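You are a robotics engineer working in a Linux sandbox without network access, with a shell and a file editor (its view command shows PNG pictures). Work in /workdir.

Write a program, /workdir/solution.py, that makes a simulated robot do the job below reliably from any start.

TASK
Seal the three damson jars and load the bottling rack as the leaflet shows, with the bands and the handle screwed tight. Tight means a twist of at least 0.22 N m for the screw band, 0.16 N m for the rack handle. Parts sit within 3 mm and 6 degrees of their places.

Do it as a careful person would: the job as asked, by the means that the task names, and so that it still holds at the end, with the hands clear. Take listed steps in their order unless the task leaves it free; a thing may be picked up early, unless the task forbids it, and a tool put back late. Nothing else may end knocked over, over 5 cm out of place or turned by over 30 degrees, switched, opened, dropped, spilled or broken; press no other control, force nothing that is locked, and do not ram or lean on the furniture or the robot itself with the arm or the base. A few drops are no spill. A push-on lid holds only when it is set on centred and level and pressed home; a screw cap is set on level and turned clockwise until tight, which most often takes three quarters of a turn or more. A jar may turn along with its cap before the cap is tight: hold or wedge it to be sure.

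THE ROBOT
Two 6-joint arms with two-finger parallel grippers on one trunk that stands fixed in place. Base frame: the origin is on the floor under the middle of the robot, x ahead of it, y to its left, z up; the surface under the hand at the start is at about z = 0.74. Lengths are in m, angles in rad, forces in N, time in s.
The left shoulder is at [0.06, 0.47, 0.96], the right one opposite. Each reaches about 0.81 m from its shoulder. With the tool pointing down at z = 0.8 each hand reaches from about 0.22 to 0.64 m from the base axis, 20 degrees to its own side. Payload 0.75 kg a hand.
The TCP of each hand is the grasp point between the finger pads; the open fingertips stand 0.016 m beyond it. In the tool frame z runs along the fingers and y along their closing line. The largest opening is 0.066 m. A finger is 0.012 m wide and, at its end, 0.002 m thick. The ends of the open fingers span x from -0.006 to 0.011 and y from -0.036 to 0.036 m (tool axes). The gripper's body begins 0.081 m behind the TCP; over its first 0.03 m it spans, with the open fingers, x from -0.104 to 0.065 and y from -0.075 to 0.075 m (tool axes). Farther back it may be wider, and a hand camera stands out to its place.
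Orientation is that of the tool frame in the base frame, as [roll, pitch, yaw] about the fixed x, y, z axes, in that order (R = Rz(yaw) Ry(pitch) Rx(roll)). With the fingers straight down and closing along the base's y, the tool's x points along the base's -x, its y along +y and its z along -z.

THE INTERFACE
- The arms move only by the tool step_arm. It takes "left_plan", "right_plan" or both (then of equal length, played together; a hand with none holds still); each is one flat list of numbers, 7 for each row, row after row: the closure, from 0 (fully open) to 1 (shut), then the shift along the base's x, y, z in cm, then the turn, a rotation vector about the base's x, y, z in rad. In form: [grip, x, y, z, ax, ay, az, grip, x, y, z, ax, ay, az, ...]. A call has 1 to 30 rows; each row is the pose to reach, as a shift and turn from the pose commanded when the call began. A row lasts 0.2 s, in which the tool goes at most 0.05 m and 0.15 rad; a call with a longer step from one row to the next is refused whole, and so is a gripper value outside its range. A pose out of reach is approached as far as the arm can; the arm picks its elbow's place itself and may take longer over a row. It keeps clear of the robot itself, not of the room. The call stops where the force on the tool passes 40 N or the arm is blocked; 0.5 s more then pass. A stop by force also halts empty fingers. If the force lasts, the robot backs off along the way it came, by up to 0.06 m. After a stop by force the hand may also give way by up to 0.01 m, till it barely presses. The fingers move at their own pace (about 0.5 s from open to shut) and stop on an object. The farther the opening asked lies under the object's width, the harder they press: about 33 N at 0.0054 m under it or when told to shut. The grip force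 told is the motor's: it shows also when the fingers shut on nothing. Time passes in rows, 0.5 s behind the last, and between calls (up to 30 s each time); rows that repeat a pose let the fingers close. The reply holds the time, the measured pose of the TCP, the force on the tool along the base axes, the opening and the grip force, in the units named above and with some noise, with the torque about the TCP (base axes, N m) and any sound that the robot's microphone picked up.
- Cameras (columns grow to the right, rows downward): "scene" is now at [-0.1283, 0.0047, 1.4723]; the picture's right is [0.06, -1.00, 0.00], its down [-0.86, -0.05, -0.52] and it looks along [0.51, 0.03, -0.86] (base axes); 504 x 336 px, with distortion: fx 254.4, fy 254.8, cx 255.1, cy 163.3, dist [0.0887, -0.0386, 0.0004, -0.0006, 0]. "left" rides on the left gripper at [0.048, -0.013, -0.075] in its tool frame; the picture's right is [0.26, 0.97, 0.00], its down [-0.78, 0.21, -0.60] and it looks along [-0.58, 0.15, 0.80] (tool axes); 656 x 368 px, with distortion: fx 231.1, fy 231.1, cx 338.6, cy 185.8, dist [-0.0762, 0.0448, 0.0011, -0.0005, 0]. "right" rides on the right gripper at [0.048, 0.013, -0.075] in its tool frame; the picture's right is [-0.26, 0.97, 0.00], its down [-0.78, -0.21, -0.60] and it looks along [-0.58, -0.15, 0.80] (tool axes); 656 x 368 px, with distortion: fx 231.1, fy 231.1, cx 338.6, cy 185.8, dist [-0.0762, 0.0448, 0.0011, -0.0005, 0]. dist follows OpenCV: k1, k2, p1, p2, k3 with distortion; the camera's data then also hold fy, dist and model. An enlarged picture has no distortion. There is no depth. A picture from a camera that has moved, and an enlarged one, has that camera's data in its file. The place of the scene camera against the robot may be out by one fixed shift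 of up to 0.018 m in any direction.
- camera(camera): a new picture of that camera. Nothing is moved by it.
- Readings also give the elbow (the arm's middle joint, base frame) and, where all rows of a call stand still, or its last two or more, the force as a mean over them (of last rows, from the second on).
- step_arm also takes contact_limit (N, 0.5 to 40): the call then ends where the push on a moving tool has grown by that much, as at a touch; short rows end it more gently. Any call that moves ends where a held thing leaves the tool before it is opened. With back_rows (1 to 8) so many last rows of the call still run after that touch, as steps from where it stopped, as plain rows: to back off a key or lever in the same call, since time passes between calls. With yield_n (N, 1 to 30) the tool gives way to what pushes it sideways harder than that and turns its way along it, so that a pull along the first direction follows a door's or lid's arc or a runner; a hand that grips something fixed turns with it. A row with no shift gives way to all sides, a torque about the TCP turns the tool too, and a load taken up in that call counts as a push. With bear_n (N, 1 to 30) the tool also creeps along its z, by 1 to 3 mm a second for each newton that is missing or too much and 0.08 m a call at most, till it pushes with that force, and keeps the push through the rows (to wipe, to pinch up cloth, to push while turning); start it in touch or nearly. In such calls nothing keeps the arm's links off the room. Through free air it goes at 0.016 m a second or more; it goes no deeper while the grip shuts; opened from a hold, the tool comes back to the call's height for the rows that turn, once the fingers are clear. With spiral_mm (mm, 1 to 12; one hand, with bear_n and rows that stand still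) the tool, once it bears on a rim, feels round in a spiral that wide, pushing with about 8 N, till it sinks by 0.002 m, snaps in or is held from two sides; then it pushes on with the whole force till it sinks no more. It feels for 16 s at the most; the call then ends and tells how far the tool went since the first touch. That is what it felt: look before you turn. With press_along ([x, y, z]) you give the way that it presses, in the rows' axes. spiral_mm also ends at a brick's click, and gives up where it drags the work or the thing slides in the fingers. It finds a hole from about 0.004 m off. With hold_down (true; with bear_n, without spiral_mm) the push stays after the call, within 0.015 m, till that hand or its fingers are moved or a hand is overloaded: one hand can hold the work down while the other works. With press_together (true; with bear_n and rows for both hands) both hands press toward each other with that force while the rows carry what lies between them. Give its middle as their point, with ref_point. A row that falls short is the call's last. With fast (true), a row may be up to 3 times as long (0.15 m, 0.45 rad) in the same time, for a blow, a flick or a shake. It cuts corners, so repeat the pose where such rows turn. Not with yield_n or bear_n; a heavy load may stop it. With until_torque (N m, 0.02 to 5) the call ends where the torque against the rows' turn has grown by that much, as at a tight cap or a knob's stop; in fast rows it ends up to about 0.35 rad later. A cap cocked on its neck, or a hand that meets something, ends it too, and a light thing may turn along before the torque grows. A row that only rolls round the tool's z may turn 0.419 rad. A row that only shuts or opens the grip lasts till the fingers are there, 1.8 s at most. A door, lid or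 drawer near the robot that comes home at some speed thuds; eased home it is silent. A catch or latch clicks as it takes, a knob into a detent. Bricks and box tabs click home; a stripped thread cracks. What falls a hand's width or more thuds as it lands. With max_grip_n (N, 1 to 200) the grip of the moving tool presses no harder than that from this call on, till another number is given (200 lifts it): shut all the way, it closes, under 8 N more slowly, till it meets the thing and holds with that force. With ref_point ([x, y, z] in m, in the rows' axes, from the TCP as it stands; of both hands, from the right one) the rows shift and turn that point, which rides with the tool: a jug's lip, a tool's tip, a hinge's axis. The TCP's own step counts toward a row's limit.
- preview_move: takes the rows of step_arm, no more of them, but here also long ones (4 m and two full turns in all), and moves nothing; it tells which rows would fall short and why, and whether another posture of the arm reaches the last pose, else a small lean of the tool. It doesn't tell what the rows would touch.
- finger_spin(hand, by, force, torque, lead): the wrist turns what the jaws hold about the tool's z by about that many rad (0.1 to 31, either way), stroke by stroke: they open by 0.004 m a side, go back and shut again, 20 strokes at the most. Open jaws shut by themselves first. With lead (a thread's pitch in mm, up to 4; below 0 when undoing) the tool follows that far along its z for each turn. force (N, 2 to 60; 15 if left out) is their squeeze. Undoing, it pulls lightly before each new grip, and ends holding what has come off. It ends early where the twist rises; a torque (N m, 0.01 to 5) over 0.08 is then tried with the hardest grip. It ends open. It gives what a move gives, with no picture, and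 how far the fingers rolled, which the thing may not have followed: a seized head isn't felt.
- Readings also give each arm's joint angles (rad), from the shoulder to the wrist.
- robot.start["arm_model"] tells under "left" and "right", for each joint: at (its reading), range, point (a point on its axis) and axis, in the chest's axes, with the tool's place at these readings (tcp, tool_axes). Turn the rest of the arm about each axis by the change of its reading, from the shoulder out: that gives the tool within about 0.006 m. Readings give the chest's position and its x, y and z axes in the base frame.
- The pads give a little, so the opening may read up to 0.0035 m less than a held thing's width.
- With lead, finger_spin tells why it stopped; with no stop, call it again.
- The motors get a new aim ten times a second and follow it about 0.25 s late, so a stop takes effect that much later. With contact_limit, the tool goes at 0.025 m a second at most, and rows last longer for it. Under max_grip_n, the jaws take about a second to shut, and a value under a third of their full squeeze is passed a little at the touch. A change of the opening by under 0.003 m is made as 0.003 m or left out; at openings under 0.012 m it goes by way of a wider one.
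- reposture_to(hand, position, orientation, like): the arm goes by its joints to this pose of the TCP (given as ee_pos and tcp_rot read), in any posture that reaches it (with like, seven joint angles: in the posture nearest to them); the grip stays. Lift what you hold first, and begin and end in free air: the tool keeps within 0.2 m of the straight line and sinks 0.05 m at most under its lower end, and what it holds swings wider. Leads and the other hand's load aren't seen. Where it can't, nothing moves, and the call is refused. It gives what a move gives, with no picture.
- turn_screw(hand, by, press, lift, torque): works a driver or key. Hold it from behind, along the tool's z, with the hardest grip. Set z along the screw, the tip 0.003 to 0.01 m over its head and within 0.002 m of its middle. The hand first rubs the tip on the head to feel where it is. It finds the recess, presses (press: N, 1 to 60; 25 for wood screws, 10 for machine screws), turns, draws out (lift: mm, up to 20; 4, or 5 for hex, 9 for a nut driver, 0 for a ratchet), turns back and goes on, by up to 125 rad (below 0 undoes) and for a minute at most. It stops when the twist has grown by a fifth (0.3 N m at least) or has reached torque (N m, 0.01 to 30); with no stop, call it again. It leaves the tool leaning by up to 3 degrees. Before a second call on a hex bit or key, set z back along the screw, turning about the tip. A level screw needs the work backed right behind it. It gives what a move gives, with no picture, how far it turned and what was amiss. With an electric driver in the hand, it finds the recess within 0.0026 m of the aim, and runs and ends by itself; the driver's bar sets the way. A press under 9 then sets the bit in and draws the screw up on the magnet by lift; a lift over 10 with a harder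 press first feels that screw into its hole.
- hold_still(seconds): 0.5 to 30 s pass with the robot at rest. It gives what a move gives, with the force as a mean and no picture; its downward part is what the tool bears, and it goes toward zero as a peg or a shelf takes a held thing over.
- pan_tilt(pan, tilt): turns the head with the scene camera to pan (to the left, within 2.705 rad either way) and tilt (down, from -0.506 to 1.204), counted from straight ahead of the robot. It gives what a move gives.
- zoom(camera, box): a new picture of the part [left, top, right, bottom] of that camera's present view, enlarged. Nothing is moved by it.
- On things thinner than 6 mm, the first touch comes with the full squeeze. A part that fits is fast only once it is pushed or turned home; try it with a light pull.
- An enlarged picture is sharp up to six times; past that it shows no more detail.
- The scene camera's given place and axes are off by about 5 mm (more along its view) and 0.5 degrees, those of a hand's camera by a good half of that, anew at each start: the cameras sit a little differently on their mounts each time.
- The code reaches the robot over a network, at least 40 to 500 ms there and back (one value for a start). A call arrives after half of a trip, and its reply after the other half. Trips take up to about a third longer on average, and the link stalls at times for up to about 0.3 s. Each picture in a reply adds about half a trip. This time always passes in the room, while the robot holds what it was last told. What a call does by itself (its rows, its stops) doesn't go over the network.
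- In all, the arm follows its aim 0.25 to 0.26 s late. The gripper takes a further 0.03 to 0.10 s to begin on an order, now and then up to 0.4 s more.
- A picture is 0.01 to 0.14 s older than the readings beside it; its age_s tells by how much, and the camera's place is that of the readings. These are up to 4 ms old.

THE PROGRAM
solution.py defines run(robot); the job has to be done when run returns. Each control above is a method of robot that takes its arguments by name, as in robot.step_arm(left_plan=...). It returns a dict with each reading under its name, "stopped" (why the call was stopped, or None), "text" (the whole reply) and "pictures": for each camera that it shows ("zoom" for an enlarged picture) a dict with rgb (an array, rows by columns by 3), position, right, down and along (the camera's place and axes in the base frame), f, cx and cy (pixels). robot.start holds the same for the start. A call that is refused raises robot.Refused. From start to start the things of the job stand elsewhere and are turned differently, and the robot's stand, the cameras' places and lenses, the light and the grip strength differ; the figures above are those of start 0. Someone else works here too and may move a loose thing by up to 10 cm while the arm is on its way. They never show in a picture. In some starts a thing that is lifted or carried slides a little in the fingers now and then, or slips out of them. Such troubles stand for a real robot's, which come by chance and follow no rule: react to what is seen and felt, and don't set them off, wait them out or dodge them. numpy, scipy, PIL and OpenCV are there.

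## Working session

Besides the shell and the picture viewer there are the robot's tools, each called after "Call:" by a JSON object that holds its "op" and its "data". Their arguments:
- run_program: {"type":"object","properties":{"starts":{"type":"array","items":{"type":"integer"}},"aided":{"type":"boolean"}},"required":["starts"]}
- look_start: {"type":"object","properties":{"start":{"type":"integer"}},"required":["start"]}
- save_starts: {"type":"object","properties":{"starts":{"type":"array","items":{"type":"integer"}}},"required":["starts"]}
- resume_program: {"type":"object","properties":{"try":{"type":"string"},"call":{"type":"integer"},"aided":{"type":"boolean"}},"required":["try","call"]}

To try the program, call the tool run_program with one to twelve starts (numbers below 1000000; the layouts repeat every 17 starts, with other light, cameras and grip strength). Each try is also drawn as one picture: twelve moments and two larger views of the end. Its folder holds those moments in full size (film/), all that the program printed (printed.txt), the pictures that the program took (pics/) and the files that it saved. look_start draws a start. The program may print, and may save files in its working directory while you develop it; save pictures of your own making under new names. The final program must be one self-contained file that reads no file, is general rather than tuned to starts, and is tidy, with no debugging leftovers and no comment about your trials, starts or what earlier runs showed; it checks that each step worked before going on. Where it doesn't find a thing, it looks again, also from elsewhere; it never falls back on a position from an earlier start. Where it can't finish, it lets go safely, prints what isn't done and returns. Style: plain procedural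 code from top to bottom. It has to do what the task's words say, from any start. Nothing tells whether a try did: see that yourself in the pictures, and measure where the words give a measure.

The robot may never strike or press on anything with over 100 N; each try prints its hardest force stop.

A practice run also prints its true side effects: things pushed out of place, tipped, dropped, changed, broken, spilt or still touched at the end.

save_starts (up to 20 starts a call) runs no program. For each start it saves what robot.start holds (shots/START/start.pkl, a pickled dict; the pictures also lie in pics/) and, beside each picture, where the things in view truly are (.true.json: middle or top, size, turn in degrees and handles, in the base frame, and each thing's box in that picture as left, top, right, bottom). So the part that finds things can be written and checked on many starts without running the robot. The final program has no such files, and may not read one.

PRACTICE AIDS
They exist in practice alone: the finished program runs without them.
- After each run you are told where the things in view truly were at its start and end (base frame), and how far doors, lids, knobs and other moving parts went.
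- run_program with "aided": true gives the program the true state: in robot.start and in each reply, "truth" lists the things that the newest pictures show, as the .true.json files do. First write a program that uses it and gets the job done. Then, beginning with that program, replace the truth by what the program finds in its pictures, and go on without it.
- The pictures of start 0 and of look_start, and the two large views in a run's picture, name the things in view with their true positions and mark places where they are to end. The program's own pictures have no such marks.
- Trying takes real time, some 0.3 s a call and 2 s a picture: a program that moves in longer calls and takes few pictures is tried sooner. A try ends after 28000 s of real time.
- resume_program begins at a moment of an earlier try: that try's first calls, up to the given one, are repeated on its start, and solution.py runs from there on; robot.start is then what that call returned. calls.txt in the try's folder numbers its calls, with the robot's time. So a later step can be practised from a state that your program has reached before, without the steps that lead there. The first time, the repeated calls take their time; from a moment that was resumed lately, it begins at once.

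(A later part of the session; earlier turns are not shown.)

```bash
cd /workdir && cat src/d_motion.py src/e_space.py
```

```text
# ---------------------------------------------------------------- moving the arms

WORLD = {"parts": [], "boxes": {}}
# The joints are springs with friction: N m per rad, and the sag and half dead band in rad (per m of gravity lever).
STIFFNESS = np.array([43.0, 265.0, 227.0, 10.6, 37.1, 10.4])
SAG = np.array([0.0, 0.076, 0.04, 0.45, 0.45, 0.0])
DEAD_BAND = np.array([0.002, 0.008, 0.0065, 0.003, 0.0045, 0.003])
BAND_PER_SAG = np.array([0.0, 0.53, 0.4, 0.0, 0.0, 0.0])
SHOULDER_LAG = 0.08  # further behind its command than this, the shoulder has no torque left to lift the arm
JOINT_SCATTER = np.array([0.0013, 0.0018, 0.0027, 0.0025, 0.0025, 0.0022])
NO_PUSH = np.zeros(6)


def read_pose(reply, hand):
    return np.array(reply[hand + "_ee_pos"]), Rotation.from_euler("xyz", reply[hand + "_tcp_rot"]).as_matrix()


def take_readings(reply):
    for hand, arm in ARM.items():
        if hand + "_ee_pos" in reply:
            rough, q = np.delete(reply[hand + "_joint angles"], 2), inverse(hand, read_pose(reply, hand))
            arm["q"] = q if q is not None and np.abs(q - rough).max() < 0.01 else rough
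            arm["width"] = reply[hand + "_gripper_width"]


def order(name, **arguments):
    reply = getattr(WORLD["robot"], name)(**arguments)
    take_readings(reply)
    return reply


def jacobian(hand, q, point=(0.0, 0.0, 0.0)):
    """How a point of the tool shifts, and the tool turns, with each joint."""
    p, R, axes, points = chain(hand, q)
    return np.vstack([np.cross(axes, p + R @ point - points).T, axes.T])


def aim_for(hand, q, way, push=NO_PUSH):
    """The command that leaves the readings at q, each joint coming its way (1, -1, 0), while the tool exerts push."""
    arm = ARM[hand]
    sag = SAG * gravity_levers(q) - jacobian(hand, q).T @ (push + np.r_[0, 0, arm["weight"], 0, 0, 0]) / STIFFNESS
    return q - sag - arm["sag"] + way * (DEAD_BAND + BAND_PER_SAG * np.abs(sag) + arm["band"])


def send(hand, aims, **options):
    """Command joint angles one after the other, a row each; steps too long for a row are divided."""
    arm, poses, last = ARM[hand], [], ARM[hand]["aim"]
    for aim in aims:
        a, b = forward(hand, last), forward(hand, aim)
        n = int(max(norm(b[0] - a[0]) / 0.042, norm(turn_of(b[1] @ a[1].T)) / 0.135)) + 1
        poses += [last + (aim - last) * (i + 1) / n for i in range(n)]
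        last = aim
    while poses:
        start, plan = forward(hand, arm["aim"]), []
        for aim in poses[:30]:
            p, R = forward(hand, aim)
            plan += [arm["closure"], *(100 * (p - start[0])), *turn_of(R @ start[1].T)]
        reply = order("step_arm", **{hand + "_plan": [float(x) for x in plan]}, **options)
        arm["aim"], poses = poses[:30][-1], poses[30:]
        trouble = reply["stopped"] or any("out of reach" in key for key in reply)
        if trouble:
            arm["aim"], arm["lost"] = aim_for(hand, arm["q"], 0), True
            raise RuntimeError(f"the {hand} arm was stopped: {reply['stopped'] or 'out of reach'}")
    return reply


def recover_command(hand):
    """After a stop the arm's command is not known; give it an absolute one where it stands."""
    arm = ARM[hand]
    aim = aim_for(hand, np.clip(arm["q"], JOINT_MIN, JOINT_MAX), 0)
    p, R = forward(hand, aim)
    order("reposture_to", hand=hand, position=p.tolist(), orientation=Rotation.from_matrix(R).as_euler("xyz").tolist(),
          like=np.insert(aim, 2, 0.0).tolist())
    arm["aim"], arm["lost"] = aim, False


def drive(hand, path, push=NO_PUSH, free=True, **options):
    """Lead the readings through the joint angles of path. In free air, the miss teaches the arm's sag and friction."""
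    arm = ARM[hand]
    at, way, run, aims = arm["q"].copy(), np.zeros(6), np.zeros(6), []
    for q in path:
        step = np.where(np.abs(q - at) > 0.0005, q - at, 0)
        run = np.where(step * run < 0, 0, run) + step
        way = np.sign(run)
        if not aims:
            aims.append(aim_for(hand, at, 0.8 * way, push))
        spare = SHOULDER_LAG - (at - aim_for(hand, at, -1, push))[1]
        rows = int(max(0.0, -step[1]) / max(0.01, 1.4 * spare)) + 1
        aims += [aim_for(hand, at + step * (i + 1) / rows, way, push) for i in range(rows)]
        at = at + step
    reply = send(hand, aims + [aims[-1], aim_for(hand, at, 0, push)], **options)
    if free:
        miss = np.clip(arm["q"] - at, -0.01, 0.01) * (np.abs(run) > 0.004)
        arm["sag"] = np.clip(arm["sag"] + 0.2 * miss, -0.015, 0.015)
        arm["band"] = np.clip(arm["band"] - 0.1 * way * miss, -0.5 * DEAD_BAND, DEAD_BAND)
    return reply


def reachable(hand, pose):
    q = joints_for(hand, pose)
    if q is None:
        raise RuntimeError(f"the {hand} arm cannot reach there")
    return q


def between(a, b, share):
    """The pose this share of the way from a to b."""
    return a[0] + share * (b[0] - a[0]), turn(share * turn_of(b[1] @ a[1].T)) @ a[1]


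def line_to(hand, pose, step):
    """Joint angles along the straight way from the fingers' present pose."""
    start = tool_pose(hand)
    n = int(max(norm(pose[0] - start[0]) / step, norm(turn_of(pose[1] @ start[1].T)) / 0.1)) + 1
    path = [joints_for(hand, between(start, pose, (i + 1) / n)) for i in range(n - 1)]
    return [q for q in path if q is not None] + [reachable(hand, pose)]


def glide(hand, pose, step=0.012, **options):
    return drive(hand, line_to(hand, pose, step), **options)


def settle(hand, pose, point, slack, tries=6):
    """Bring a point of the tool to within slack (m along x, y, z, and rad) of its place in pose.

    Every joint that moves adds its own scatter, so each try moves only those that are worth it.
    """
    goal, scale = pose[0] + pose[1] @ point, 1 / np.r_[slack, slack[3], slack[3]]
    for attempt in range(tries + 1):
        q, now = ARM[hand]["q"], tool_pose(hand)
        miss = scale * np.r_[goal - now[0] - now[1] @ point, turn_of(pose[1] @ now[1].T)]
        if norm(miss) < 1 + 0.1 * attempt or attempt == tries:
            return norm(miss)
        J, choices = scale[:, None] * jacobian(hand, q, point), []
        for pick in range(1, 64):
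            used = np.array([pick >> j & 1 for j in range(6)], bool)
            step = np.zeros(6)
            step[used] = np.linalg.solve(J[:, used].T @ J[:, used] + 400 * np.eye(used.sum()), J[:, used].T @ miss)
            choices.append((norm(miss - J @ step) ** 2 + norm(J[:, used] * JOINT_SCATTER[used]) ** 2, step))
        drive(hand, [q + min(choices, key=lambda choice: choice[0])[1]])


def set_jaws(hand, width, force=200):
    """Open the jaws to a width, or with width 0 shut them with no more than this force; gives the opening."""
    ARM[hand]["closure"] = float(np.clip(1 - width / MAX_OPENING, 0, 1))
    send(hand, [ARM[hand]["aim"]] * (3 if width else 5), max_grip_n=force)
    return ARM[hand]["width"]


def start_arms(robot):
    WORLD["robot"] = robot
    for hand in SIDE:
        lens = read_view(robot.start["pictures"][hand])
        mount = compose(invert(read_pose(robot.start, hand)), lens["pose"])
        ARM[hand] = {"lens": lens, "mount": mount, "fingers": invert(mount), "errors": np.zeros(24), "closure": 0.0,
                     "sag": np.zeros(6), "band": np.zeros(6), "weight": 0.0, "lost": True, "held": None}
    take_readings(robot.start)
    for hand in SIDE:
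        recover_command(hand)


# ---------------------------------------------------------------- free space

PAD = 0.0023  # the middle of the fingertips lies this far along the tool's x
TIP = 0.016
DECK = (np.array([-0.1, 0.0, 0.7]), EYE), np.array([0.272, 0.8, 0.135])
PARK = np.array([0.0, -0.28, 1.85, 0.0, 1.57, 0.0])


def finger_section(back, width, side):
    """The corners of a finger's cross-section this far (mm) behind its tip, in the tool's frame."""
    return [(x / 1e3, side * (width / 2 + y / 1e3), TIP - back / 1e3)
            for x in (-2.6 - 0.385 * back, 7.1 + 0.25 * back) for y in (0.1 * back, min(1.7 + 0.5 * back, 27))]


def hand_spheres(width):
    """Spheres (x, y, z, radius in the tool's frame) that cover the gripper, its camera and the wrist."""
    spheres = []
    for side in (-1, 1):
        for back in (0, 4, 9, 15, 22, 30, 39, 49, 60, 72):
            a, b, c, d = np.array(finger_section(back, width, side))
            spheres += [(*p, 0.0) for p in (a, b, c, d, (a + c) / 2, (b + d) / 2)]
    body = [(0, y, -85, 23) for y in (-56, -28, 0, 28, 56)] + [(52, y, -82, 17) for y in (-14, 14)]
    body += [(30, 0, -95, 22), (-50, 0, -110, 29), (-80, 0, -112, 31)] + [(0, 0, z, 38) for z in (-120, -160, -200)]
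    return np.vstack([spheres, np.array(body) / 1e3])


def part_spheres(kind):
    """Points over a part's outside, as spheres of no size in its own frame."""
    rims = [r * heading(a) + z * UP for _, _, _, r, z0, z1, _ in SHAPE[kind]
            for z in np.linspace(z0, z1, int((z1 - z0) / 0.015) + 2)
            for a in np.linspace(0, 2 * np.pi, 12 if r > 0.01 else 4, endpoint=False)]
    return np.column_stack([rims, np.zeros(len(rims))])


def carried(pose, spheres):
    return np.column_stack([pose[0] + spheres[:, :3] @ pose[1].T, spheres[:, 3]])


def gap_to_part(spheres, kind, pose):
    """The least distance from the spheres to a part; below zero they are in it."""
    P = (spheres[:, :3] - pose[0]) @ pose[1]
    x, y, r_in, r_out, z0, z1 = np.array([t[:6] for t in SHAPE[kind]]).T[:, :, None]
    r = np.hypot(P[:, 0] - x, P[:, 1] - y)
    dr, dz = np.maximum(r - r_out, np.where(r_in > 0.01, r_in - r, -1)), np.maximum(z0 - P[:, 2], P[:, 2] - z1)
    outside = np.hypot(np.maximum(dr, 0), np.maximum(dz, 0))
    return float((outside + np.minimum(np.maximum(dr, dz), 0) - spheres[:, 3]).min())


def gap_to_box(spheres, pose, half):
    d = np.abs((spheres[:, :3] - pose[0]) @ pose[1]) - half
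    return float((np.linalg.norm(np.maximum(d, 0), axis=1) + np.minimum(d.max(1), 0) - spheres[:, 3]).min())


def gap_to_boxes(spheres, *names):
    return min([1.0] + [gap_to_box(spheres, *box) for name in names for box in WORLD["boxes"].get(name, ())])


def gap(spheres, skip=(), enough=0.03):
    """The least distance, up to enough, from the spheres to the things on the table and the room around it."""
    low, high = spheres[:, :3].min(0) - 0.04 - enough, spheres[:, :3].max(0) + 0.04 + enough
    gaps = [enough, gap_to_box(spheres, *DECK), gap_to_boxes(spheres, *WORLD["boxes"])]
    for part in WORLD["parts"]:
        p = part["pose"][0]
        if not part.get("hand") and not any(part is other for other in skip):
            if (p > low - SIZE[part["kind"]]).all() and (p < high + SIZE[part["kind"]]).all():
                gaps.append(gap_to_part(spheres, part["kind"], part["pose"]))
    return min(gaps)


def headroom(spheres):
    return float((spheres[:, 2] - spheres[:, 3]).min()) - TABLE


def arm_spheres(hand, q, tool_spheres):
    """Spheres over the forearm and all that the tool carries, at readings q."""
    elbow, wrist = chain(hand, q)[3][2:4]
    forearm = [(*(elbow + share * (wrist - elbow)), 0.04) for share in (0.0, 0.25, 0.5, 0.75)]
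    return np.vstack([carried(tool_pose(hand, q), tool_spheres), forearm])


def tool_spheres(hand):
    """The gripper as it is, with the part it holds."""
    spheres, part = hand_spheres(ARM[hand]["width"]), ARM[hand]["held"]
    return spheres if part is None else np.vstack([spheres, carried(part["grip"], part_spheres(part["kind"]))])


def raised(hand, q, height):
    """Joint angles that lift the tool straight up, or where that is out of reach, by the shoulder."""
    pose = tool_pose(hand, q)
    higher = joints_for(hand, shifted(pose, height * UP))
    if higher is not None and np.abs(higher - q).max() < 0.8:
        return higher
    return q - np.array([0, height / max(0.25, norm((pose[0] - SHOULDER[hand])[:2])), 0, 0, 0, 0])


def joint_path(hand, stations):
    """Steps of a row's length from one set of joint angles to the next; a jar is kept upright on the way."""
    path, part = [], ARM[hand]["held"]
    for a, b in zip(stations, stations[1:]):
        n = int(max(norm(forward(hand, b)[0] - forward(hand, a)[0]) / 0.03, np.abs(b - a).max() / 0.12)) + 1
        for i in range(n):
            q = a + (b - a) * (i + 1) / n
            if part is not None and part["kind"] == "jar" and i < n - 1:
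                p, R = tool_pose(hand, q)
                level = joints_for(hand, (p, swing(R @ part["grip"][1][:, 2], UP) @ R))
                q = level if level is not None and np.abs(level - q).max() < 0.5 else q
            path.append(q)
    return path


def travel(hand, goal):
    """Take the arm to joint angles goal, over whatever stands in the way."""
    if ARM[hand]["lost"]:
        recover_command(hand)
    start, spheres, best = ARM[hand]["q"], tool_spheres(hand), (-np.inf, None)

    def room(q):
        around = arm_spheres(hand, q, spheres)
        return min(gap(around), headroom(around))

    ends = [(tool_pose(hand, q)[0], min(room(q), 0.02) - 0.002) for q in (start, goal)]
    heights = [tool_pose(hand, q)[0][2] - TABLE for q in (start, goal)]
    for level in (0.0, 0.07, 0.11, 0.15, 0.19, 0.23, 0.28, 0.33):
        over = [raised(hand, q, level - z) if level > z else q for q, z in zip((start, goal), heights)]
        path = joint_path(hand, [start] + [q for q in over if q is not start and q is not goal] + [goal]
                          if level else [start, goal])
        spare = min(room(q) - min([0.02] + [need + 0.3 * norm((tool_pose(hand, q)[0] - p)[:2]) for p, need in ends])
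                    for q in path)
        if spare > best[0]:
            best = spare, path
        if spare >= 0:
            break
    if best[0] < -0.012:
        raise RuntimeError(f"no free way for the {hand} arm")
    drive(hand, best[1])


def park(hand):
    if np.abs(ARM[hand]["q"] - PARK).max() > 0.1:
        travel(hand, PARK)
```

```bash
cd /workdir && cat src/f_look.py src/g_find.py
```

```text
# ---------------------------------------------------------------- looking with the hands' cameras

SIGHT = unit([-0.25, 0.0, 0.97])  # a line of sight, in the tool's axes, that passes well clear of the fingers


def hand_view(hand, points=None):
    """A picture from a hand's camera, enlarged to the points if any, with the camera's true pose and the fingers masked."""
    arm = ARM[hand]
    if points is None:
        view = read_view(order("camera", camera=hand)["pictures"][hand])
    else:
        box = zoom_box(dict(arm["lens"], pose=camera_pose(hand, arm["q"])), points)
        view = read_view(order("zoom", camera=hand, box=box)["pictures"]["zoom"])
    q = inverse(hand, compose(view["pose"], invert(arm["mount"])))
    arm["q"] = view["q"] = q if q is not None and np.abs(q - arm["q"]).max() < 0.05 else arm["q"]
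    view.update(pose=camera_pose(hand, view["q"]), tool=tool_pose(hand, view["q"]), hand=hand)
    mask_fingers(view, arm["width"])
    return view


def zoom_box(lens, points):
    """The part of a camera's picture, of the same proportions, that holds the points."""
    whole = np.array(lens["rgb"].shape[1::-1], float)
    pixels = np.clip(project(lens, points), 0, whole)
    half = whole / 2 * np.clip((np.ptp(pixels, axis=0) / whole).max(), 0.2, 1)
    centre = np.clip((pixels.min(0) + pixels.max(0)) / 2, half, whole - half)
    return np.r_[centre - half, centre + half].round().tolist()


def surroundings(kind, pose, margin):
    """Points around a part, a margin away from it."""
    points = carried(pose, part_spheres(kind))[:, :3]
    return np.vstack([points + margin * d for d in np.vstack([EYE, -EYE])])


def mask_fingers(view, width):
    mask = np.zeros(view["mask"].shape, np.uint8)
    p, R = view["tool"]
    for side in (-1, 1):
        for near, far in ((0, 15), (15, 30), (30, 44), (44, 52), (52, 64), (64, 75)):
            corners = np.array(finger_section(near, width, side) + finger_section(far, width, side))
            corners[:, 0] *= np.where(corners[:, 2] < -0.03, 1.15, 1)
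            pixels = np.clip(project(view, p + corners @ R.T), -4000, 4000).astype(np.int32)
            cv2.fillConvexPoly(mask, cv2.convexHull(pixels), 1)
    rim = int(0.006 * view["fx"]) + 2
    view["mask"] = cv2.dilate(mask, np.ones((2 * rim + 1, 2 * rim + 1), np.uint8)) > 0


def finger_edges(width):
    """Points on the fingers' outlines near their tips, with tangents and outward directions, in the tool's frame."""
    rows = []
    for s in (-1, 1):
        front, back = np.array([0.0071, s * width / 2, TIP]), np.array([-0.0026, s * width / 2, TIP])
        for start, along, outward, n in ((front, back - front, (0, -s, 1), 8),
                                         (front + [0, s * 0.0017, 0], (0.0042, s * 0.0079, -0.0196), (1, s, 1), 12),
                                         (back, (-0.0101, s * 0.0028, -0.0264), (-1, -s, 0), 12)):
            rows += [np.r_[start + np.array(along) * (i + 1) / (n + 1), unit(along), unit(outward)] for i in range(n)]
    return np.split(np.array(rows), 3, axis=1)


def calibrate_fingers(hand, views):
    """Find where the open fingers lie from the camera, which sits a little off its given place."""
    arm, centre = ARM[hand], TIP * UP
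    P, tangent, outward = finger_edges(arm["width"])
    views = [dict(view, pose=arm["mount"], mask=np.zeros_like(view["mask"])) for view in views]

    def edges_at(motion):
        p, R = moved((np.zeros(3), EYE), centre, motion)
        return [(view, -np.ones(3) / 3, p + P @ R.T) + image_edges(view, p + P @ R.T, tangent @ R.T, outward @ R.T)
                for view in views]

    fit = refine(edges_at, centre, [0.004] * 3 + [0.004] * 3, np.zeros(6), 0.006)
    if fit["good"] < 0.5:
        raise RuntimeError(f"the {hand} fingers are not seen")
    arm["fingers"] = compose(invert(arm["mount"]), moved((np.zeros(3), EYE), centre, fit["motion"]))


def viewpoints(hand, target, distance, height, tries=200):
    """Joint angles from which a hand's camera sees the target at this distance, the gripper staying this high."""
    random, found, spheres = np.random.default_rng(0), [], tool_spheres(hand)
    outward = np.arctan2(*(target - SHOULDER[hand])[1::-1])
    for veer, lean, spin in random.uniform([-0.7, -0.5, -1.6], [0.7, 0.8, 1.6], (tries, 3)):
        R = rz(outward + veer) @ ry(-lean) @ rz(spin) @ DOWN
        q = joints_for(hand, (target - R @ (distance * SIGHT + ARM[hand]["mount"][0]), R), 0.06)
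        if q is not None:
            around = arm_spheres(hand, q, spheres)
            if headroom(around) > height and gap(around) > 0.025:
                found.append(q)
    return found


def rack_sighting(hand, view, search):
    """The rack's pose in the camera's frame, with the weights (a 6 by 6 root of information) of its errors; or None."""
    fit = align([view], [("rack", WORLD["rack"]["pose"])], [0.03] * 3 + [0.08] * 3, search, reach=0.003,
                roll=0.1 if search > 0.02 else 0.0)
    if fit["good"] < 0.4 or fit["count"] < 80:
        return None
    axes = np.kron(np.eye(2), view["pose"][1])
    scatter = np.linalg.inv(axes.T @ fit["info"] @ axes + np.eye(6)) + np.diag([0.0003 ** 2] * 3 + [0.002 ** 2] * 3)
    return hand, view["q"], compose(invert(view["pose"]), fit["pose"]), np.linalg.cholesky(np.linalg.inv(scatter)).T


def solve_errors(sightings):
    """The arms' errors and the rack's place that explain all sightings best."""
    p, R = WORLD["rack"]["pose"]

    def unpack(x):
        errors = {hand: x[3 + 24 * i:27 + 24 * i] * ERROR_SPREAD for i, hand in enumerate(SIDE)}
        return errors, (p + [0.03 * x[0], 0.03 * x[1], 0], rz(0.2 * x[2]) @ R)

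    def misses(x):
        (errors, rack), out = unpack(x), [x]
        for hand, q, seen, weights in sightings:
            expected = compose(invert(camera_pose(hand, q, errors[hand])), rack)
            out.append(weights @ np.r_[middle("rack", expected) - middle("rack", seen),
                                       cv2.Rodrigues(expected[1] @ seen[1].T)[0].ravel()])
        return np.concatenate(out)

    start = np.concatenate([np.zeros(3)] + [ARM[hand]["errors"] / ERROR_SPREAD for hand in SIDE])
    best = least_squares(misses, start, max_nfev=4)
    best = least_squares(misses, best.x, loss="soft_l1", f_scale=2.0, max_nfev=6)
    errors, WORLD["rack"]["pose"] = unpack(best.x)
    for hand in SIDE:
        ARM[hand]["errors"] = errors[hand]
    return np.abs(best.fun[51:]).reshape(-1, 6).mean(1)


def calibrate_arm(hand, sightings):
    """Look at the rack from postures far apart and learn where the arm's camera and fingers truly are."""
    target, views, visited = middle("rack", WORLD["rack"]["pose"]), [], []
    choices = viewpoints(hand, target, 0.29, 0.14) + viewpoints(hand, target, 0.23, 0.125)
    for _ in range(min(12, len(choices))):
        seen = sum(sighting[0] == hand for sighting in sightings)
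        if seen == 7:
            break
        if seen:
            q = max(choices, key=lambda q: min(norm((q - other) * [3, 2, 2, 1, 1.5, 0.6]) for other in visited))
        else:
            q = sorted(choices, key=lambda q: abs(q[3]) + abs(q[5]) - q[4])[len(visited)]
        visited.append(q)
        travel(hand, q)
        view = hand_view(hand)
        views.append(view)
        if len(views) <= 3:
            calibrate_fingers(hand, views)
            view["tool"] = tool_pose(hand, view["q"])
            mask_fingers(view, ARM[hand]["width"])
        sighting = rack_sighting(hand, view, 0.05 if seen < 3 else 0.02)
        if sighting:
            sightings.append(sighting)
            solve_errors(sightings)
    if sum(sighting[0] == hand for sighting in sightings) < 4:
        raise RuntimeError(f"the {hand} camera does not find the rack")
    park(hand)


def table_grid(step, height=0.0):
    """Points over the part of the table that the arms can work on."""
    x, y = np.meshgrid(np.arange(0.19, 0.77, step), np.arange(-0.6, 0.69, step))
    return np.dstack([x, y, np.full_like(x, TABLE + height)])


def joined_view(camera, lens, points, times):
    """Enlarged pictures of all the points, put together into one; lens is a plain picture from that camera."""
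    whole, pixels = np.array(lens["rgb"].shape[1::-1], float), project(lens, points)
    pixels = pixels[((pixels > 0) & (pixels < whole)).all(1)]
    size, low, high = whole / times, pixels.min(0), pixels.max(0)
    counts, tiles = np.ceil((high - low) / (size - 5)).astype(int), []
    for cell in np.ndindex(*counts):
        corner = np.clip((low + high - size) / 2 + (cell - (counts - 1) / 2) * (size - 5), 0, whole - size)
        if ((pixels > corner + 3) & (pixels < corner + size - 3)).all(1).any():
            tiles.append(order("zoom", camera=camera, box=np.r_[corner, corner + size].tolist())["pictures"]["zoom"])
    f = times * lens["fx"]
    spans = [(np.array([[0, 0], tile["rgb"].shape[1::-1]]) - [tile["cx"], tile["cy"]]) * f / tile["f"] for tile in tiles]
    centre = -np.min(spans, axis=(0, 1))
    cols, rows = (np.max(spans, axis=(0, 1)) + centre).astype(int)
    rgb, filled = np.zeros((rows, cols, 3), np.uint8), np.zeros((rows, cols), bool)
    for tile, span in zip(tiles, spans):
        warp = np.column_stack([np.eye(2) * f / tile["f"], span[0] + centre])
        inside = cv2.warpAffine(np.ones(tile["rgb"].shape[:2], np.float32), warp, (cols, rows)) > 0.999
        laid, shared = cv2.warpAffine(np.asarray(tile["rgb"]), warp, (cols, rows)), inside & filled
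        gain = (rgb[shared].sum(0) + 1.0) / (laid[shared].sum(0) + 1.0)
        rgb[inside] = np.minimum(gain * laid[inside], 255)
        filled |= inside
    view = read_view(dict(tiles[-1], rgb=rgb, f=f, fy=f, cx=centre[0], cy=centre[1]))
    view["mask"] = cv2.dilate(np.uint8(~filled), np.ones((9, 9), np.uint8)) > 0
    return view


def scene_view():
    """The whole table, enlarged, from the head."""
    for hand in SIDE:
        park(hand)
    lens = read_view(order("camera", camera="scene")["pictures"]["scene"])
    return joined_view("scene", lens, np.vstack([*table_grid(0.02), *table_grid(0.02, 0.11)]), 5)


# ---------------------------------------------------------------- finding things on the table

COUNT = {"jar": 3, "handle": 1, "band": 3, "lid": 3, "ring": 3, "thermometer": 1}
# What gives a part away: how high up its axis that lies (mm), its radius (mm), the least share of that disc that shows
# it, and how far (mm) the part may then be from there.
CLUE = {"rack": (20, 70, 0.05, 50), "jar": (46, 28, 0.2, 32), "handle": (115, 17, 0.4, 14), "band": (11, 28, 0.1, 24),
        "lid": (5, 24, 0.15, 22), "ring": (1, 26, 0.05, 24), "thermometer": (70, 30, 0.04, 38)}
# The tilts (degrees) in which those may lie that do not simply stand.
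TILTS = {"ring": (0, 15, 30, 45, 60, 75), "handle": (0, 70, 80, 90, 100, 110),
         "thermometer": (0, 55, 67, 78, 92, 106, 125, 145, 163, 180)}


def mask_robot(view):
    """Mask what the robot's deck and arms cover."""
    rows, cols = view["mask"].shape
    u, v = np.meshgrid((np.arange(cols) - view["cx"]) / view["fx"], (np.arange(rows) - view["cy"]) / view["fy"])
    eye, R = view["pose"]
    ahead, down = R[0, 0] * u + R[0, 1] * v + R[0, 2], -(R[2, 0] * u + R[2, 1] * v + R[2, 2])
    edge = DECK[0][0] + DECK[1] + 0.004
    for z in (edge[2], TABLE):
        view["mask"] |= (eye[0] - edge[0]) * down + (eye[2] - z) * ahead < 0
    mask = np.uint8(view["mask"])
    for hand in () if "tool" in view else SIDE:
        for *centre, radius in arm_spheres(hand, ARM[hand]["q"], tool_spheres(hand)):
            pixel = np.clip(project(view, centre), -9e3, 9e3).astype(int).tolist()
            cv2.circle(mask, pixel, int((1.2 * radius + 0.015) / pixel_size(view, np.array(centre))), 1, -1)
    view["mask"] = mask > 0


def colours(view):
    """For each thing that has a colour of its own, where the view shows it; the table's colour is the measure."""
    if "colours" not in view:
        pixels = project(view, table_grid(0.01))
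        table = np.median(sample(view["log"], pixels)[in_view(view, pixels)], axis=0)
        r, g, b = np.moveaxis(view["log"] - table, 2, 0)
        red, yellow, dark = r - g, g - b, r + g + b < -2.4
        view["colours"] = {"ring": (red > 0.45) & (yellow > 0.15), "band": (red < 0.35) & (yellow > 0.52),
                           "lid": (red < -0.12) & (red - 0.6 * yellow < -0.14) & ~dark,
                           "jar": dark & (red - yellow > 0.08) & (yellow < 0.1),
                           "handle": dark & (red - yellow < 0.08) & (yellow < 0.1),
                           "wood": (red > 0.1) & (red < 0.4) & (yellow > 0.16) & (yellow < 0.5)}
    return view["colours"]


def silhouette(view, parts, grow=0.0):
    """The pixels that the parts (kind and pose) cover, with a margin in m."""
    mask = np.zeros(view["mask"].shape, np.uint8)
    circle = np.array([heading(a) for a in np.arange(16) * np.pi / 8])
    for kind, (p, R) in parts:
        for x, y, r_in, r_out, z0, z1, _ in SHAPE[kind]:
            rims = p + np.vstack([[x, y, z] + (r_out + grow) * circle for z in (z0 - grow, z1 + grow)]) @ R.T
            if ((rims - view["pose"][0]) @ view["pose"][1][:, 2]).min() > 0.02:
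                cv2.fillConvexPoly(mask, cv2.convexHull(np.clip(project(view, rims), -9e3, 9e3).astype(np.int32)), 1)
    return mask > 0


def known(*kinds):
    return [(part["kind"], part["pose"]) for part in WORLD["parts"] if part["kind"] in kinds and not part.get("hand")]


def lattice(x, y, z):
    return np.stack(np.meshgrid(x, y, z), -1).reshape(-1, 3) / 1e3


def scan(view, evidence, on, off, yaws, ahead=0.0):
    """The place and turn on the table where a thing's points `on` see most evidence and `off` least, and how well."""
    points, weights = np.vstack([on, off]), np.r_[np.full(len(on), 1 / len(on)), np.full(len(off), -1 / len(off))]
    places = table_grid(0.01).reshape(-1, 3) + [ahead, 0, 0]
    for blur in (6, 2):
        image, tried = cv2.GaussianBlur(np.float32(evidence & ~view["mask"]), (0, 0), blur), []
        for yaw in yaws:
            scores = sample(image, project(view, places[:, None] + points @ rz(yaw).T)) @ weights
            tried.append((scores.max(), yaw, places[scores.argmax()]))
        score, yaw, place = max(tried, key=lambda trial: trial[0])
        places = place + lattice(np.arange(-14, 15, 2), np.arange(-14, 15, 2), 0)
        yaws = yaw + np.radians(np.arange(-8, 8.1, 1))
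    return (place, rz(yaw)), score


def boxes(pose, *spans):
    """Boxes (pose and half size) from their corners in mm in a thing's frame."""
    return [(compose(pose, (np.add(low, high) / 2e3, EYE)), np.subtract(high, low) / 2e3) for low, high in spans]


def mask_leaflet(view):
    """Mask the leaflet, whose drawings look like parts."""
    for (p, R), half in WORLD["boxes"].get("leaflet", ())[:1]:
        face = p + (half + 0.004) * lattice(-1e3, [-1e3, 1e3], np.linspace(-1e3, 1e3, 9)) @ R.T
        face = face[(face - view["pose"][0]) @ view["pose"][1][:, 2] > 0.02]
        if len(face):
            hull = cv2.convexHull(np.clip(project(view, face), -9e3, 9e3).astype(np.int32))
            view["mask"] |= cv2.fillConvexPoly(np.zeros(view["mask"].shape, np.uint8), hull, 1) > 0


def find_leaflet(view):
    """The leaflet leans back from its lower edge and is known by its printed frames."""
    lean, across = ry(np.radians(28)), np.linspace(-190, 190, 14)
    on = np.vstack([lattice(0, across, [8, 99]), lattice(0, [-206, 0, 206], [25, 50, 75, 125])])
    off = np.vstack([lattice(0, across, -14), lattice(0, [-226, -180, -30, 30, 180, 226], [30, 55])])
    edges = np.linalg.norm(edge_field(view, None, 1.0), axis=2) > 0.2
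    pose, score = scan(view, edges, on @ lean.T, off @ lean.T, np.radians(np.arange(-24, 25, 3)), 0.25)
    if score > 0.3:
        WORLD["boxes"]["leaflet"] = boxes((pose[0], pose[1] @ lean), ((-2, -212, 0), (12, 212, 300))) \
            + boxes(pose, ((60, -212, 0), (200, 212, 110)))


def find_stands(view):
    """The wooden rest of the rings, and the wooden block with its peg and its socket."""
    wood = colours(view)["wood"] | colours(view)["ring"]
    for name, half, top, socket, others in (
            ("ring rest", 125, 10, np.zeros((0, 3)), [((-125, -12, 0), (125, 12, 18))]),
            ("peg block", 80, 20, lattice(50, [-5, 5], [55, 68]), [((39, -11, 0), (61, 11, 70)), ((-50, -5, 0), (-40, 5, 32))])):
        rims = [np.vstack([lattice(np.linspace(-half - out, half + out, 8), [-30 - out, 30 + out], [0, top]),
                           lattice([-half - out, half + out], [-10, 10], [0, top])]) for out in (-3, 4)]
        yaws = np.radians(np.arange(0, 360 if len(socket) else 180, 10))
        pose, score = scan(view, wood, np.vstack([rims[0], socket]), rims[1], yaws)
        if score > 0.25:
            WORLD["boxes"][name] = boxes(pose, ((-half, -30, 0), (half, 30, top)), *others)
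            rim = project(view, pose[0] + rims[1] @ pose[1].T).astype(np.int32)
            wood = cv2.fillConvexPoly(np.uint8(wood), cv2.convexHull(rim), 0) > 0


def unexplained(view):
    """The view without the coloured things and the edges of all that is known: what is left is bare metal."""
    coloured = np.uint8(sum(colours(view)[kind] for kind in ("ring", "band", "lid", "wood")) > 0)
    mask = cv2.erode(coloured, np.ones((5, 5), np.uint8))
    for kind, pose in known("rack", "lid", "ring"):
        for pixel in seen_edges(view, kind, pose, spacing=2.0)[1]:
            cv2.circle(mask, np.clip(pixel, -9e3, 9e3).astype(int).tolist(), 3, 1, -1)
    plain = {key: value for key, value in view.items() if isinstance(key, str)}
    return dict(plain, mask=view["mask"] | (mask > 0) | silhouette(view, known("jar", "handle", "band"), 0.002))


def clues(view, kind):
    """Places that look as if a part of this kind, not known yet, might be there; the best first."""
    along, radius, least, reach = np.array(CLUE[kind]) / [1e3, 1e3, 1, 1e3]
    if kind in colours(view):
        others = known("jar", "band", "handle") if kind == "handle" else known(kind)
        evidence = np.float32(colours(view)[kind] & ~silhouette(view, others, 0.004))
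    else:
        evidence = np.linalg.norm(edge_field(view, None, 1.5), axis=2)
    grid = table_grid(0.002, min(along, radius))
    pixels = project(view, grid)
    share = cv2.GaussianBlur(sample(evidence, pixels) * in_view(view, pixels), (0, 0), 0.6 * radius / 0.002)
    places = []
    while share.max() > least and len(places) < (10 if kind in colours(view) else 24):
        row, col = np.unravel_index(share.argmax(), share.shape)
        cv2.circle(share, (int(col), int(row)), int(max(1.2 * reach, 1.4 * radius) / 0.002), 0, -1)
        places.append(grid[row, col])
    return places


def attitudes(kind):
    """The turns of a part that are worth trying."""
    if kind == "rack":
        return [rz(a) for a in np.radians(np.arange(0, 120, 8))]
    step = np.radians(30 if kind == "ring" else 10)
    return [rz(a) @ ry(tilt) for tilt in np.radians(TILTS.get(kind, (0,)))
            for a in np.linspace(0, 2 * np.pi, max(1, round(2 * np.pi * np.sin(tilt) ** 0.5 / step - 0.2)), endpoint=False)]


def resting(kind, R):
    """The height of a part's foot when it rests on the table, turned by R."""
    return TABLE - min(z * R[2, 2] - r * norm(R[:2, 2]) for _, _, _, r, z0, z1, _ in SHAPE[kind] for z in (z0, z1))


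def best_shift(views, kind, pose, shifts, stride, covers):
    """The best match (score, pose) of a part after one of the shifts, which are a stride (m) apart."""
    score = 0
    for view in views:
        pixels = max(1.0, stride / pixel_size(view, middle(kind, pose)))
        score += match_shifts(view, [(kind, pose)], shifts, float(f"{pixels:.1g}"), covers, 1.3 * max(pixels, 3.0))
    return score.max() / len(views), shifted(pose, shifts[score.argmax()])


def hunt(views, kind, place, reach, lifts, covers):
    """Try a part in all attitudes round a place, this high (mm) over resting; gives the matches, the best first."""
    steps, found = np.linspace(-1e3 * reach, 1e3 * reach, 19), []
    shifts, ray = lattice(steps, steps, lifts), unit(place - views[0]["pose"][0])
    for R in attitudes(kind):
        clue = R[:, 2] * CLUE[kind][0] / 1e3
        foot = place + ray * (resting(kind, R) + clue[2] - place[2]) / ray[2] - clue
        score, pose = best_shift(views, kind, (foot, R), shifts, reach / 9, covers)
        found.append((score * (0.4 + norm(cross(ray, R[:, 2])) if kind == "thermometer" else 1), pose))
    return sorted(found, key=lambda match: -match[0])


def polish(views, kind, pose, reach, sway, covers):
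    """Fit a part that may be off by reach (m) and may lean by sway (rad) in any direction."""
    while reach > 0.0012:
        steps, leans = np.linspace(-1e3 * reach, 1e3 * reach, 9), np.linspace(-1e3 * sway, 1e3 * sway, 5)
        poses = [moved(pose, middle(kind, pose), np.r_[0, 0, 0, pose[1] @ lean]) for lean in lattice(leans, leans, 0)]
        pose = max((best_shift(views, kind, pose, lattice(steps, steps, steps), reach / 4, covers) for pose in poses),
                   key=lambda match: match[0])[1]
        reach, sway = 0.5 * reach, 0.5 * sway
    return align(views, [(kind, pose)], [0.003] * 3 + [0.05] * 3, 0.0, covers)


def quality(views, kind, fit, covers):
    """How convincing a fit is: the share of its edges that are found, less for the wrong colours inside them."""
    shares = []
    for view in views:
        inside = silhouette(view, [(kind, fit["pose"])]) & ~view["mask"]
        if kind in colours(view):
            inside &= ~silhouette(view, covers)
            shares.append(colours(view)[kind][inside].sum() / (inside.sum() + 1) / (0.2 if kind in ("ring", "handle") else 0.4))
        else:
            shares.append(1.25 - 2 * sum(colour[inside].sum() for colour in colours(view).values()) / (inside.sum() + 1))
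    axis = fit["pose"][1][:, 2]
    if kind == "ring":
        facing = max(abs(unit(fit["centre"] - view["pose"][0]) @ axis) for view in views)
        shares = np.minimum(shares, min(facing / 0.3, 0.9 + 0.1 * axis[2] ** 8))
    return fit["good"] * min(1.0, np.mean(shares), fit["count"] / 40)


def candidates(view, kind):
    """Fits of a part to the view wherever it may be, the most convincing first."""
    covers = known("jar", "handle", "band", "thermometer") if kind in ("band", "lid", "ring") else known("jar")
    searched = unexplained(view) if kind == "thermometer" else view
    matches = [match for place in clues(searched, kind)
               for match in hunt([searched], kind, place, CLUE[kind][3] / 1e3, [0.0], covers)[:3]]
    if kind not in colours(view):
        matches = sorted(matches, key=lambda match: -match[0])[:15]
    spread = [0.01, 0.01, 0.004, 0.1, 0.1, 0.1] if kind in TILTS else [0.01, 0.01, 0.0003, 0.002, 0.002, 0.1]
    fits = [align([view], [(kind, pose)], spread, 0.0, covers, CLUE[kind][3] / 1e4) for _, pose in matches]
    for fit in fits:
        fit["quality"] = quality([view], kind, fit, covers)
    return sorted(fits, key=lambda fit: -fit["quality"])


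def others_than(*skip):
    return [(part["kind"], part["pose"]) for part in WORLD["parts"]
            if not part.get("hand") and not any(part is other for other in skip)]


def inspect(part):
    """Look at a part that may lie in any way from two sides; tells whether it is there."""
    kind, views = part["kind"], []
    target = middle(kind, part["pose"])
    choices = [(hand, q, unit(camera_pose(hand, q)[0] - target)) for hand in SIDE if ARM[hand]["held"] is None
               for q in viewpoints(hand, target, 0.25, 0.115)]
    for _ in range(2 if choices else 0):
        hand, q, way = min(choices, key=lambda c: posture_cost(c[1]) - 2 * c[2][2] - sum(
            6 * min(0.7, angle(c[2], view["pose"][0] - target)) + (view["hand"] == c[0]) for view in views))
        park(OTHER[hand])
        travel(hand, q)
        views.append(hand_view(hand, target + 1e3 * (HEIGHT[kind] / 2 + 0.04) * lattice([-1, 1], [-1, 1], 0)))
        mask_robot(views[-1])
    if not views:
        return False
    covers = [(other, pose) for other, pose in others_than(part) if other != "ring"]
    clue = part["pose"][0] + part["pose"][1][:, 2] * CLUE[kind][0] / 1e3
    poses = [part["pose"]] + [pose for _, pose in hunt(views, kind, clue, 0.027, np.arange(0, 41, 4), covers)[:4]]
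    fits = [polish(views, kind, pose, 0.007, 0.3 if kind == "ring" else 0.12, covers) for pose in poses]
    score, fit = max(((quality(views, kind, fit, covers), fit) for fit in fits), key=lambda pair: pair[0])
    part["pose"] = fit["pose"]
    return score > 0.4


def missing(kind):
    return COUNT[kind] - sum(part["kind"] == kind for part in WORLD["parts"])


def forget(part):
    WORLD["parts"] = [other for other in WORLD["parts"] if other is not part]


def laid_flat(view, pose):
    """A level ring lies on its rest or else on the table, which settles how far along the line of sight it is."""
    ray = pose[0] - view["pose"][0]
    high, low = (pose[0] + ray * (TABLE + z - pose[0][2]) / ray[2] for z in (0.018, 0.0))
    return high if gap_to_boxes(np.r_[high, 0][None], "ring rest") < 0.012 else low, EYE


def gather(view):
    """Add the missing parts that this view shows."""
    for kind in [kind for kind in COUNT if missing(kind)]:
        tried = [middle(kind, pose) for _, pose in known(kind)]
        for fit in candidates(view, kind):
            apart = all(norm(fit["centre"] - centre) > 1.4 * RADIUS[kind] for centre in tried)
            if missing(kind) and apart and fit["quality"] > (0.5 if kind in ("ring", "thermometer") else 0.33):
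                part = {"kind": kind, "pose": fit["pose"]}
                WORLD["parts"].append(part)
                tried.append(fit["centre"])
                if kind == "ring" and abs(fit["pose"][1][2, 2]) > 0.995:
                    part["pose"] = laid_flat(view, fit["pose"])
                elif kind in TILTS and not inspect(part):
                    forget(part)


def sweep():
    """Views from the hands over all of the table, beginning where the robot's deck hides it from the head."""
    for x in (0.27, 0.44, 0.61):
        for hand, y in (("left", 0.5), ("left", 0.22), ("right", -0.08), ("right", -0.38)):
            target = np.array([x, y, TABLE])
            choices = viewpoints(hand, target, 0.32, 0.15, 400)
            if choices:
                park(OTHER[hand])
                travel(hand, min(choices, key=lambda q: norm(turn_of(tool_pose(hand, q)[1] @ DOWN.T) * [1, 0.6, 1.5])))
                view = hand_view(hand, target + lattice([-100, 100], [-150, 150], 0))
                mask_robot(view)
                mask_leaflet(view)
                yield view


def table_view():
    view = scene_view()
    view["pose"] = compose(WORLD["head error"], view["pose"])
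    mask_robot(view)
    WORLD["boxes"].pop("leaflet", None)
    find_leaflet(view)
    mask_leaflet(view)
    return view


def find_rack(view):
    """The rack's pose, from this view or else from the hands."""
    for view in itertools.chain([view], sweep()):
        fits = candidates(view, "rack")
        if fits and fits[0]["quality"] > (0.4 if "rack" in WORLD else 0.6):
            p, R = fits[0]["pose"]
            return np.r_[p[:2], TABLE], rz(np.arctan2(R[1, 0], R[0, 0]))
    raise RuntimeError("the rack is not found")


def get_bearings():
    """Find the rack, and by it learn the errors of both arms and of the head's camera."""
    WORLD["head error"], sightings = (np.zeros(3), EYE), []
    WORLD["rack"] = rack = {"kind": "rack", "pose": find_rack(table_view()), "done": True}
    WORLD["parts"] = [rack]
    for hand in SIDE:
        calibrate_arm(hand, sightings)
    view = scene_view()
    mask_robot(view)
    fit = align([view], [("rack", rack["pose"])], [0.015] * 3 + [0.009] * 3, 0.04, reach=0.003)
    if fit["good"] < 0.5:
        raise RuntimeError("the head does not see the rack where the hands did")
    WORLD["head error"] = compose(rack["pose"], invert(fit["pose"]))


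def survey():
    """Forget the loose parts that are no longer seen where they were, and look for all that are missing."""
    view = table_view()
    find_stands(view)
    for part in [part for part in WORLD["parts"] if not part.get("done")]:
        covers = others_than(part)
        fit = align([view], [(part["kind"], part["pose"])], [0.005] * 3 + [0.03] * 3, 0.008, covers)
        if quality([view], part["kind"], fit, covers) < 0.35 or norm(fit["motion"][:3]) > 0.009:
            forget(part)
    for view in itertools.chain([view], sweep()):
        gather(view)
        if not any(missing(kind) for kind in COUNT):
            break
    feet = [middle(*part) for part in others_than()] + [box[0][0] for spans in WORLD["boxes"].values() for box in spans]
    WORLD["table"] = cv2.convexHull(np.float32([*WORLD.get("table", ()), *np.array(feet)[:, :2]])).reshape(-1, 2)
```

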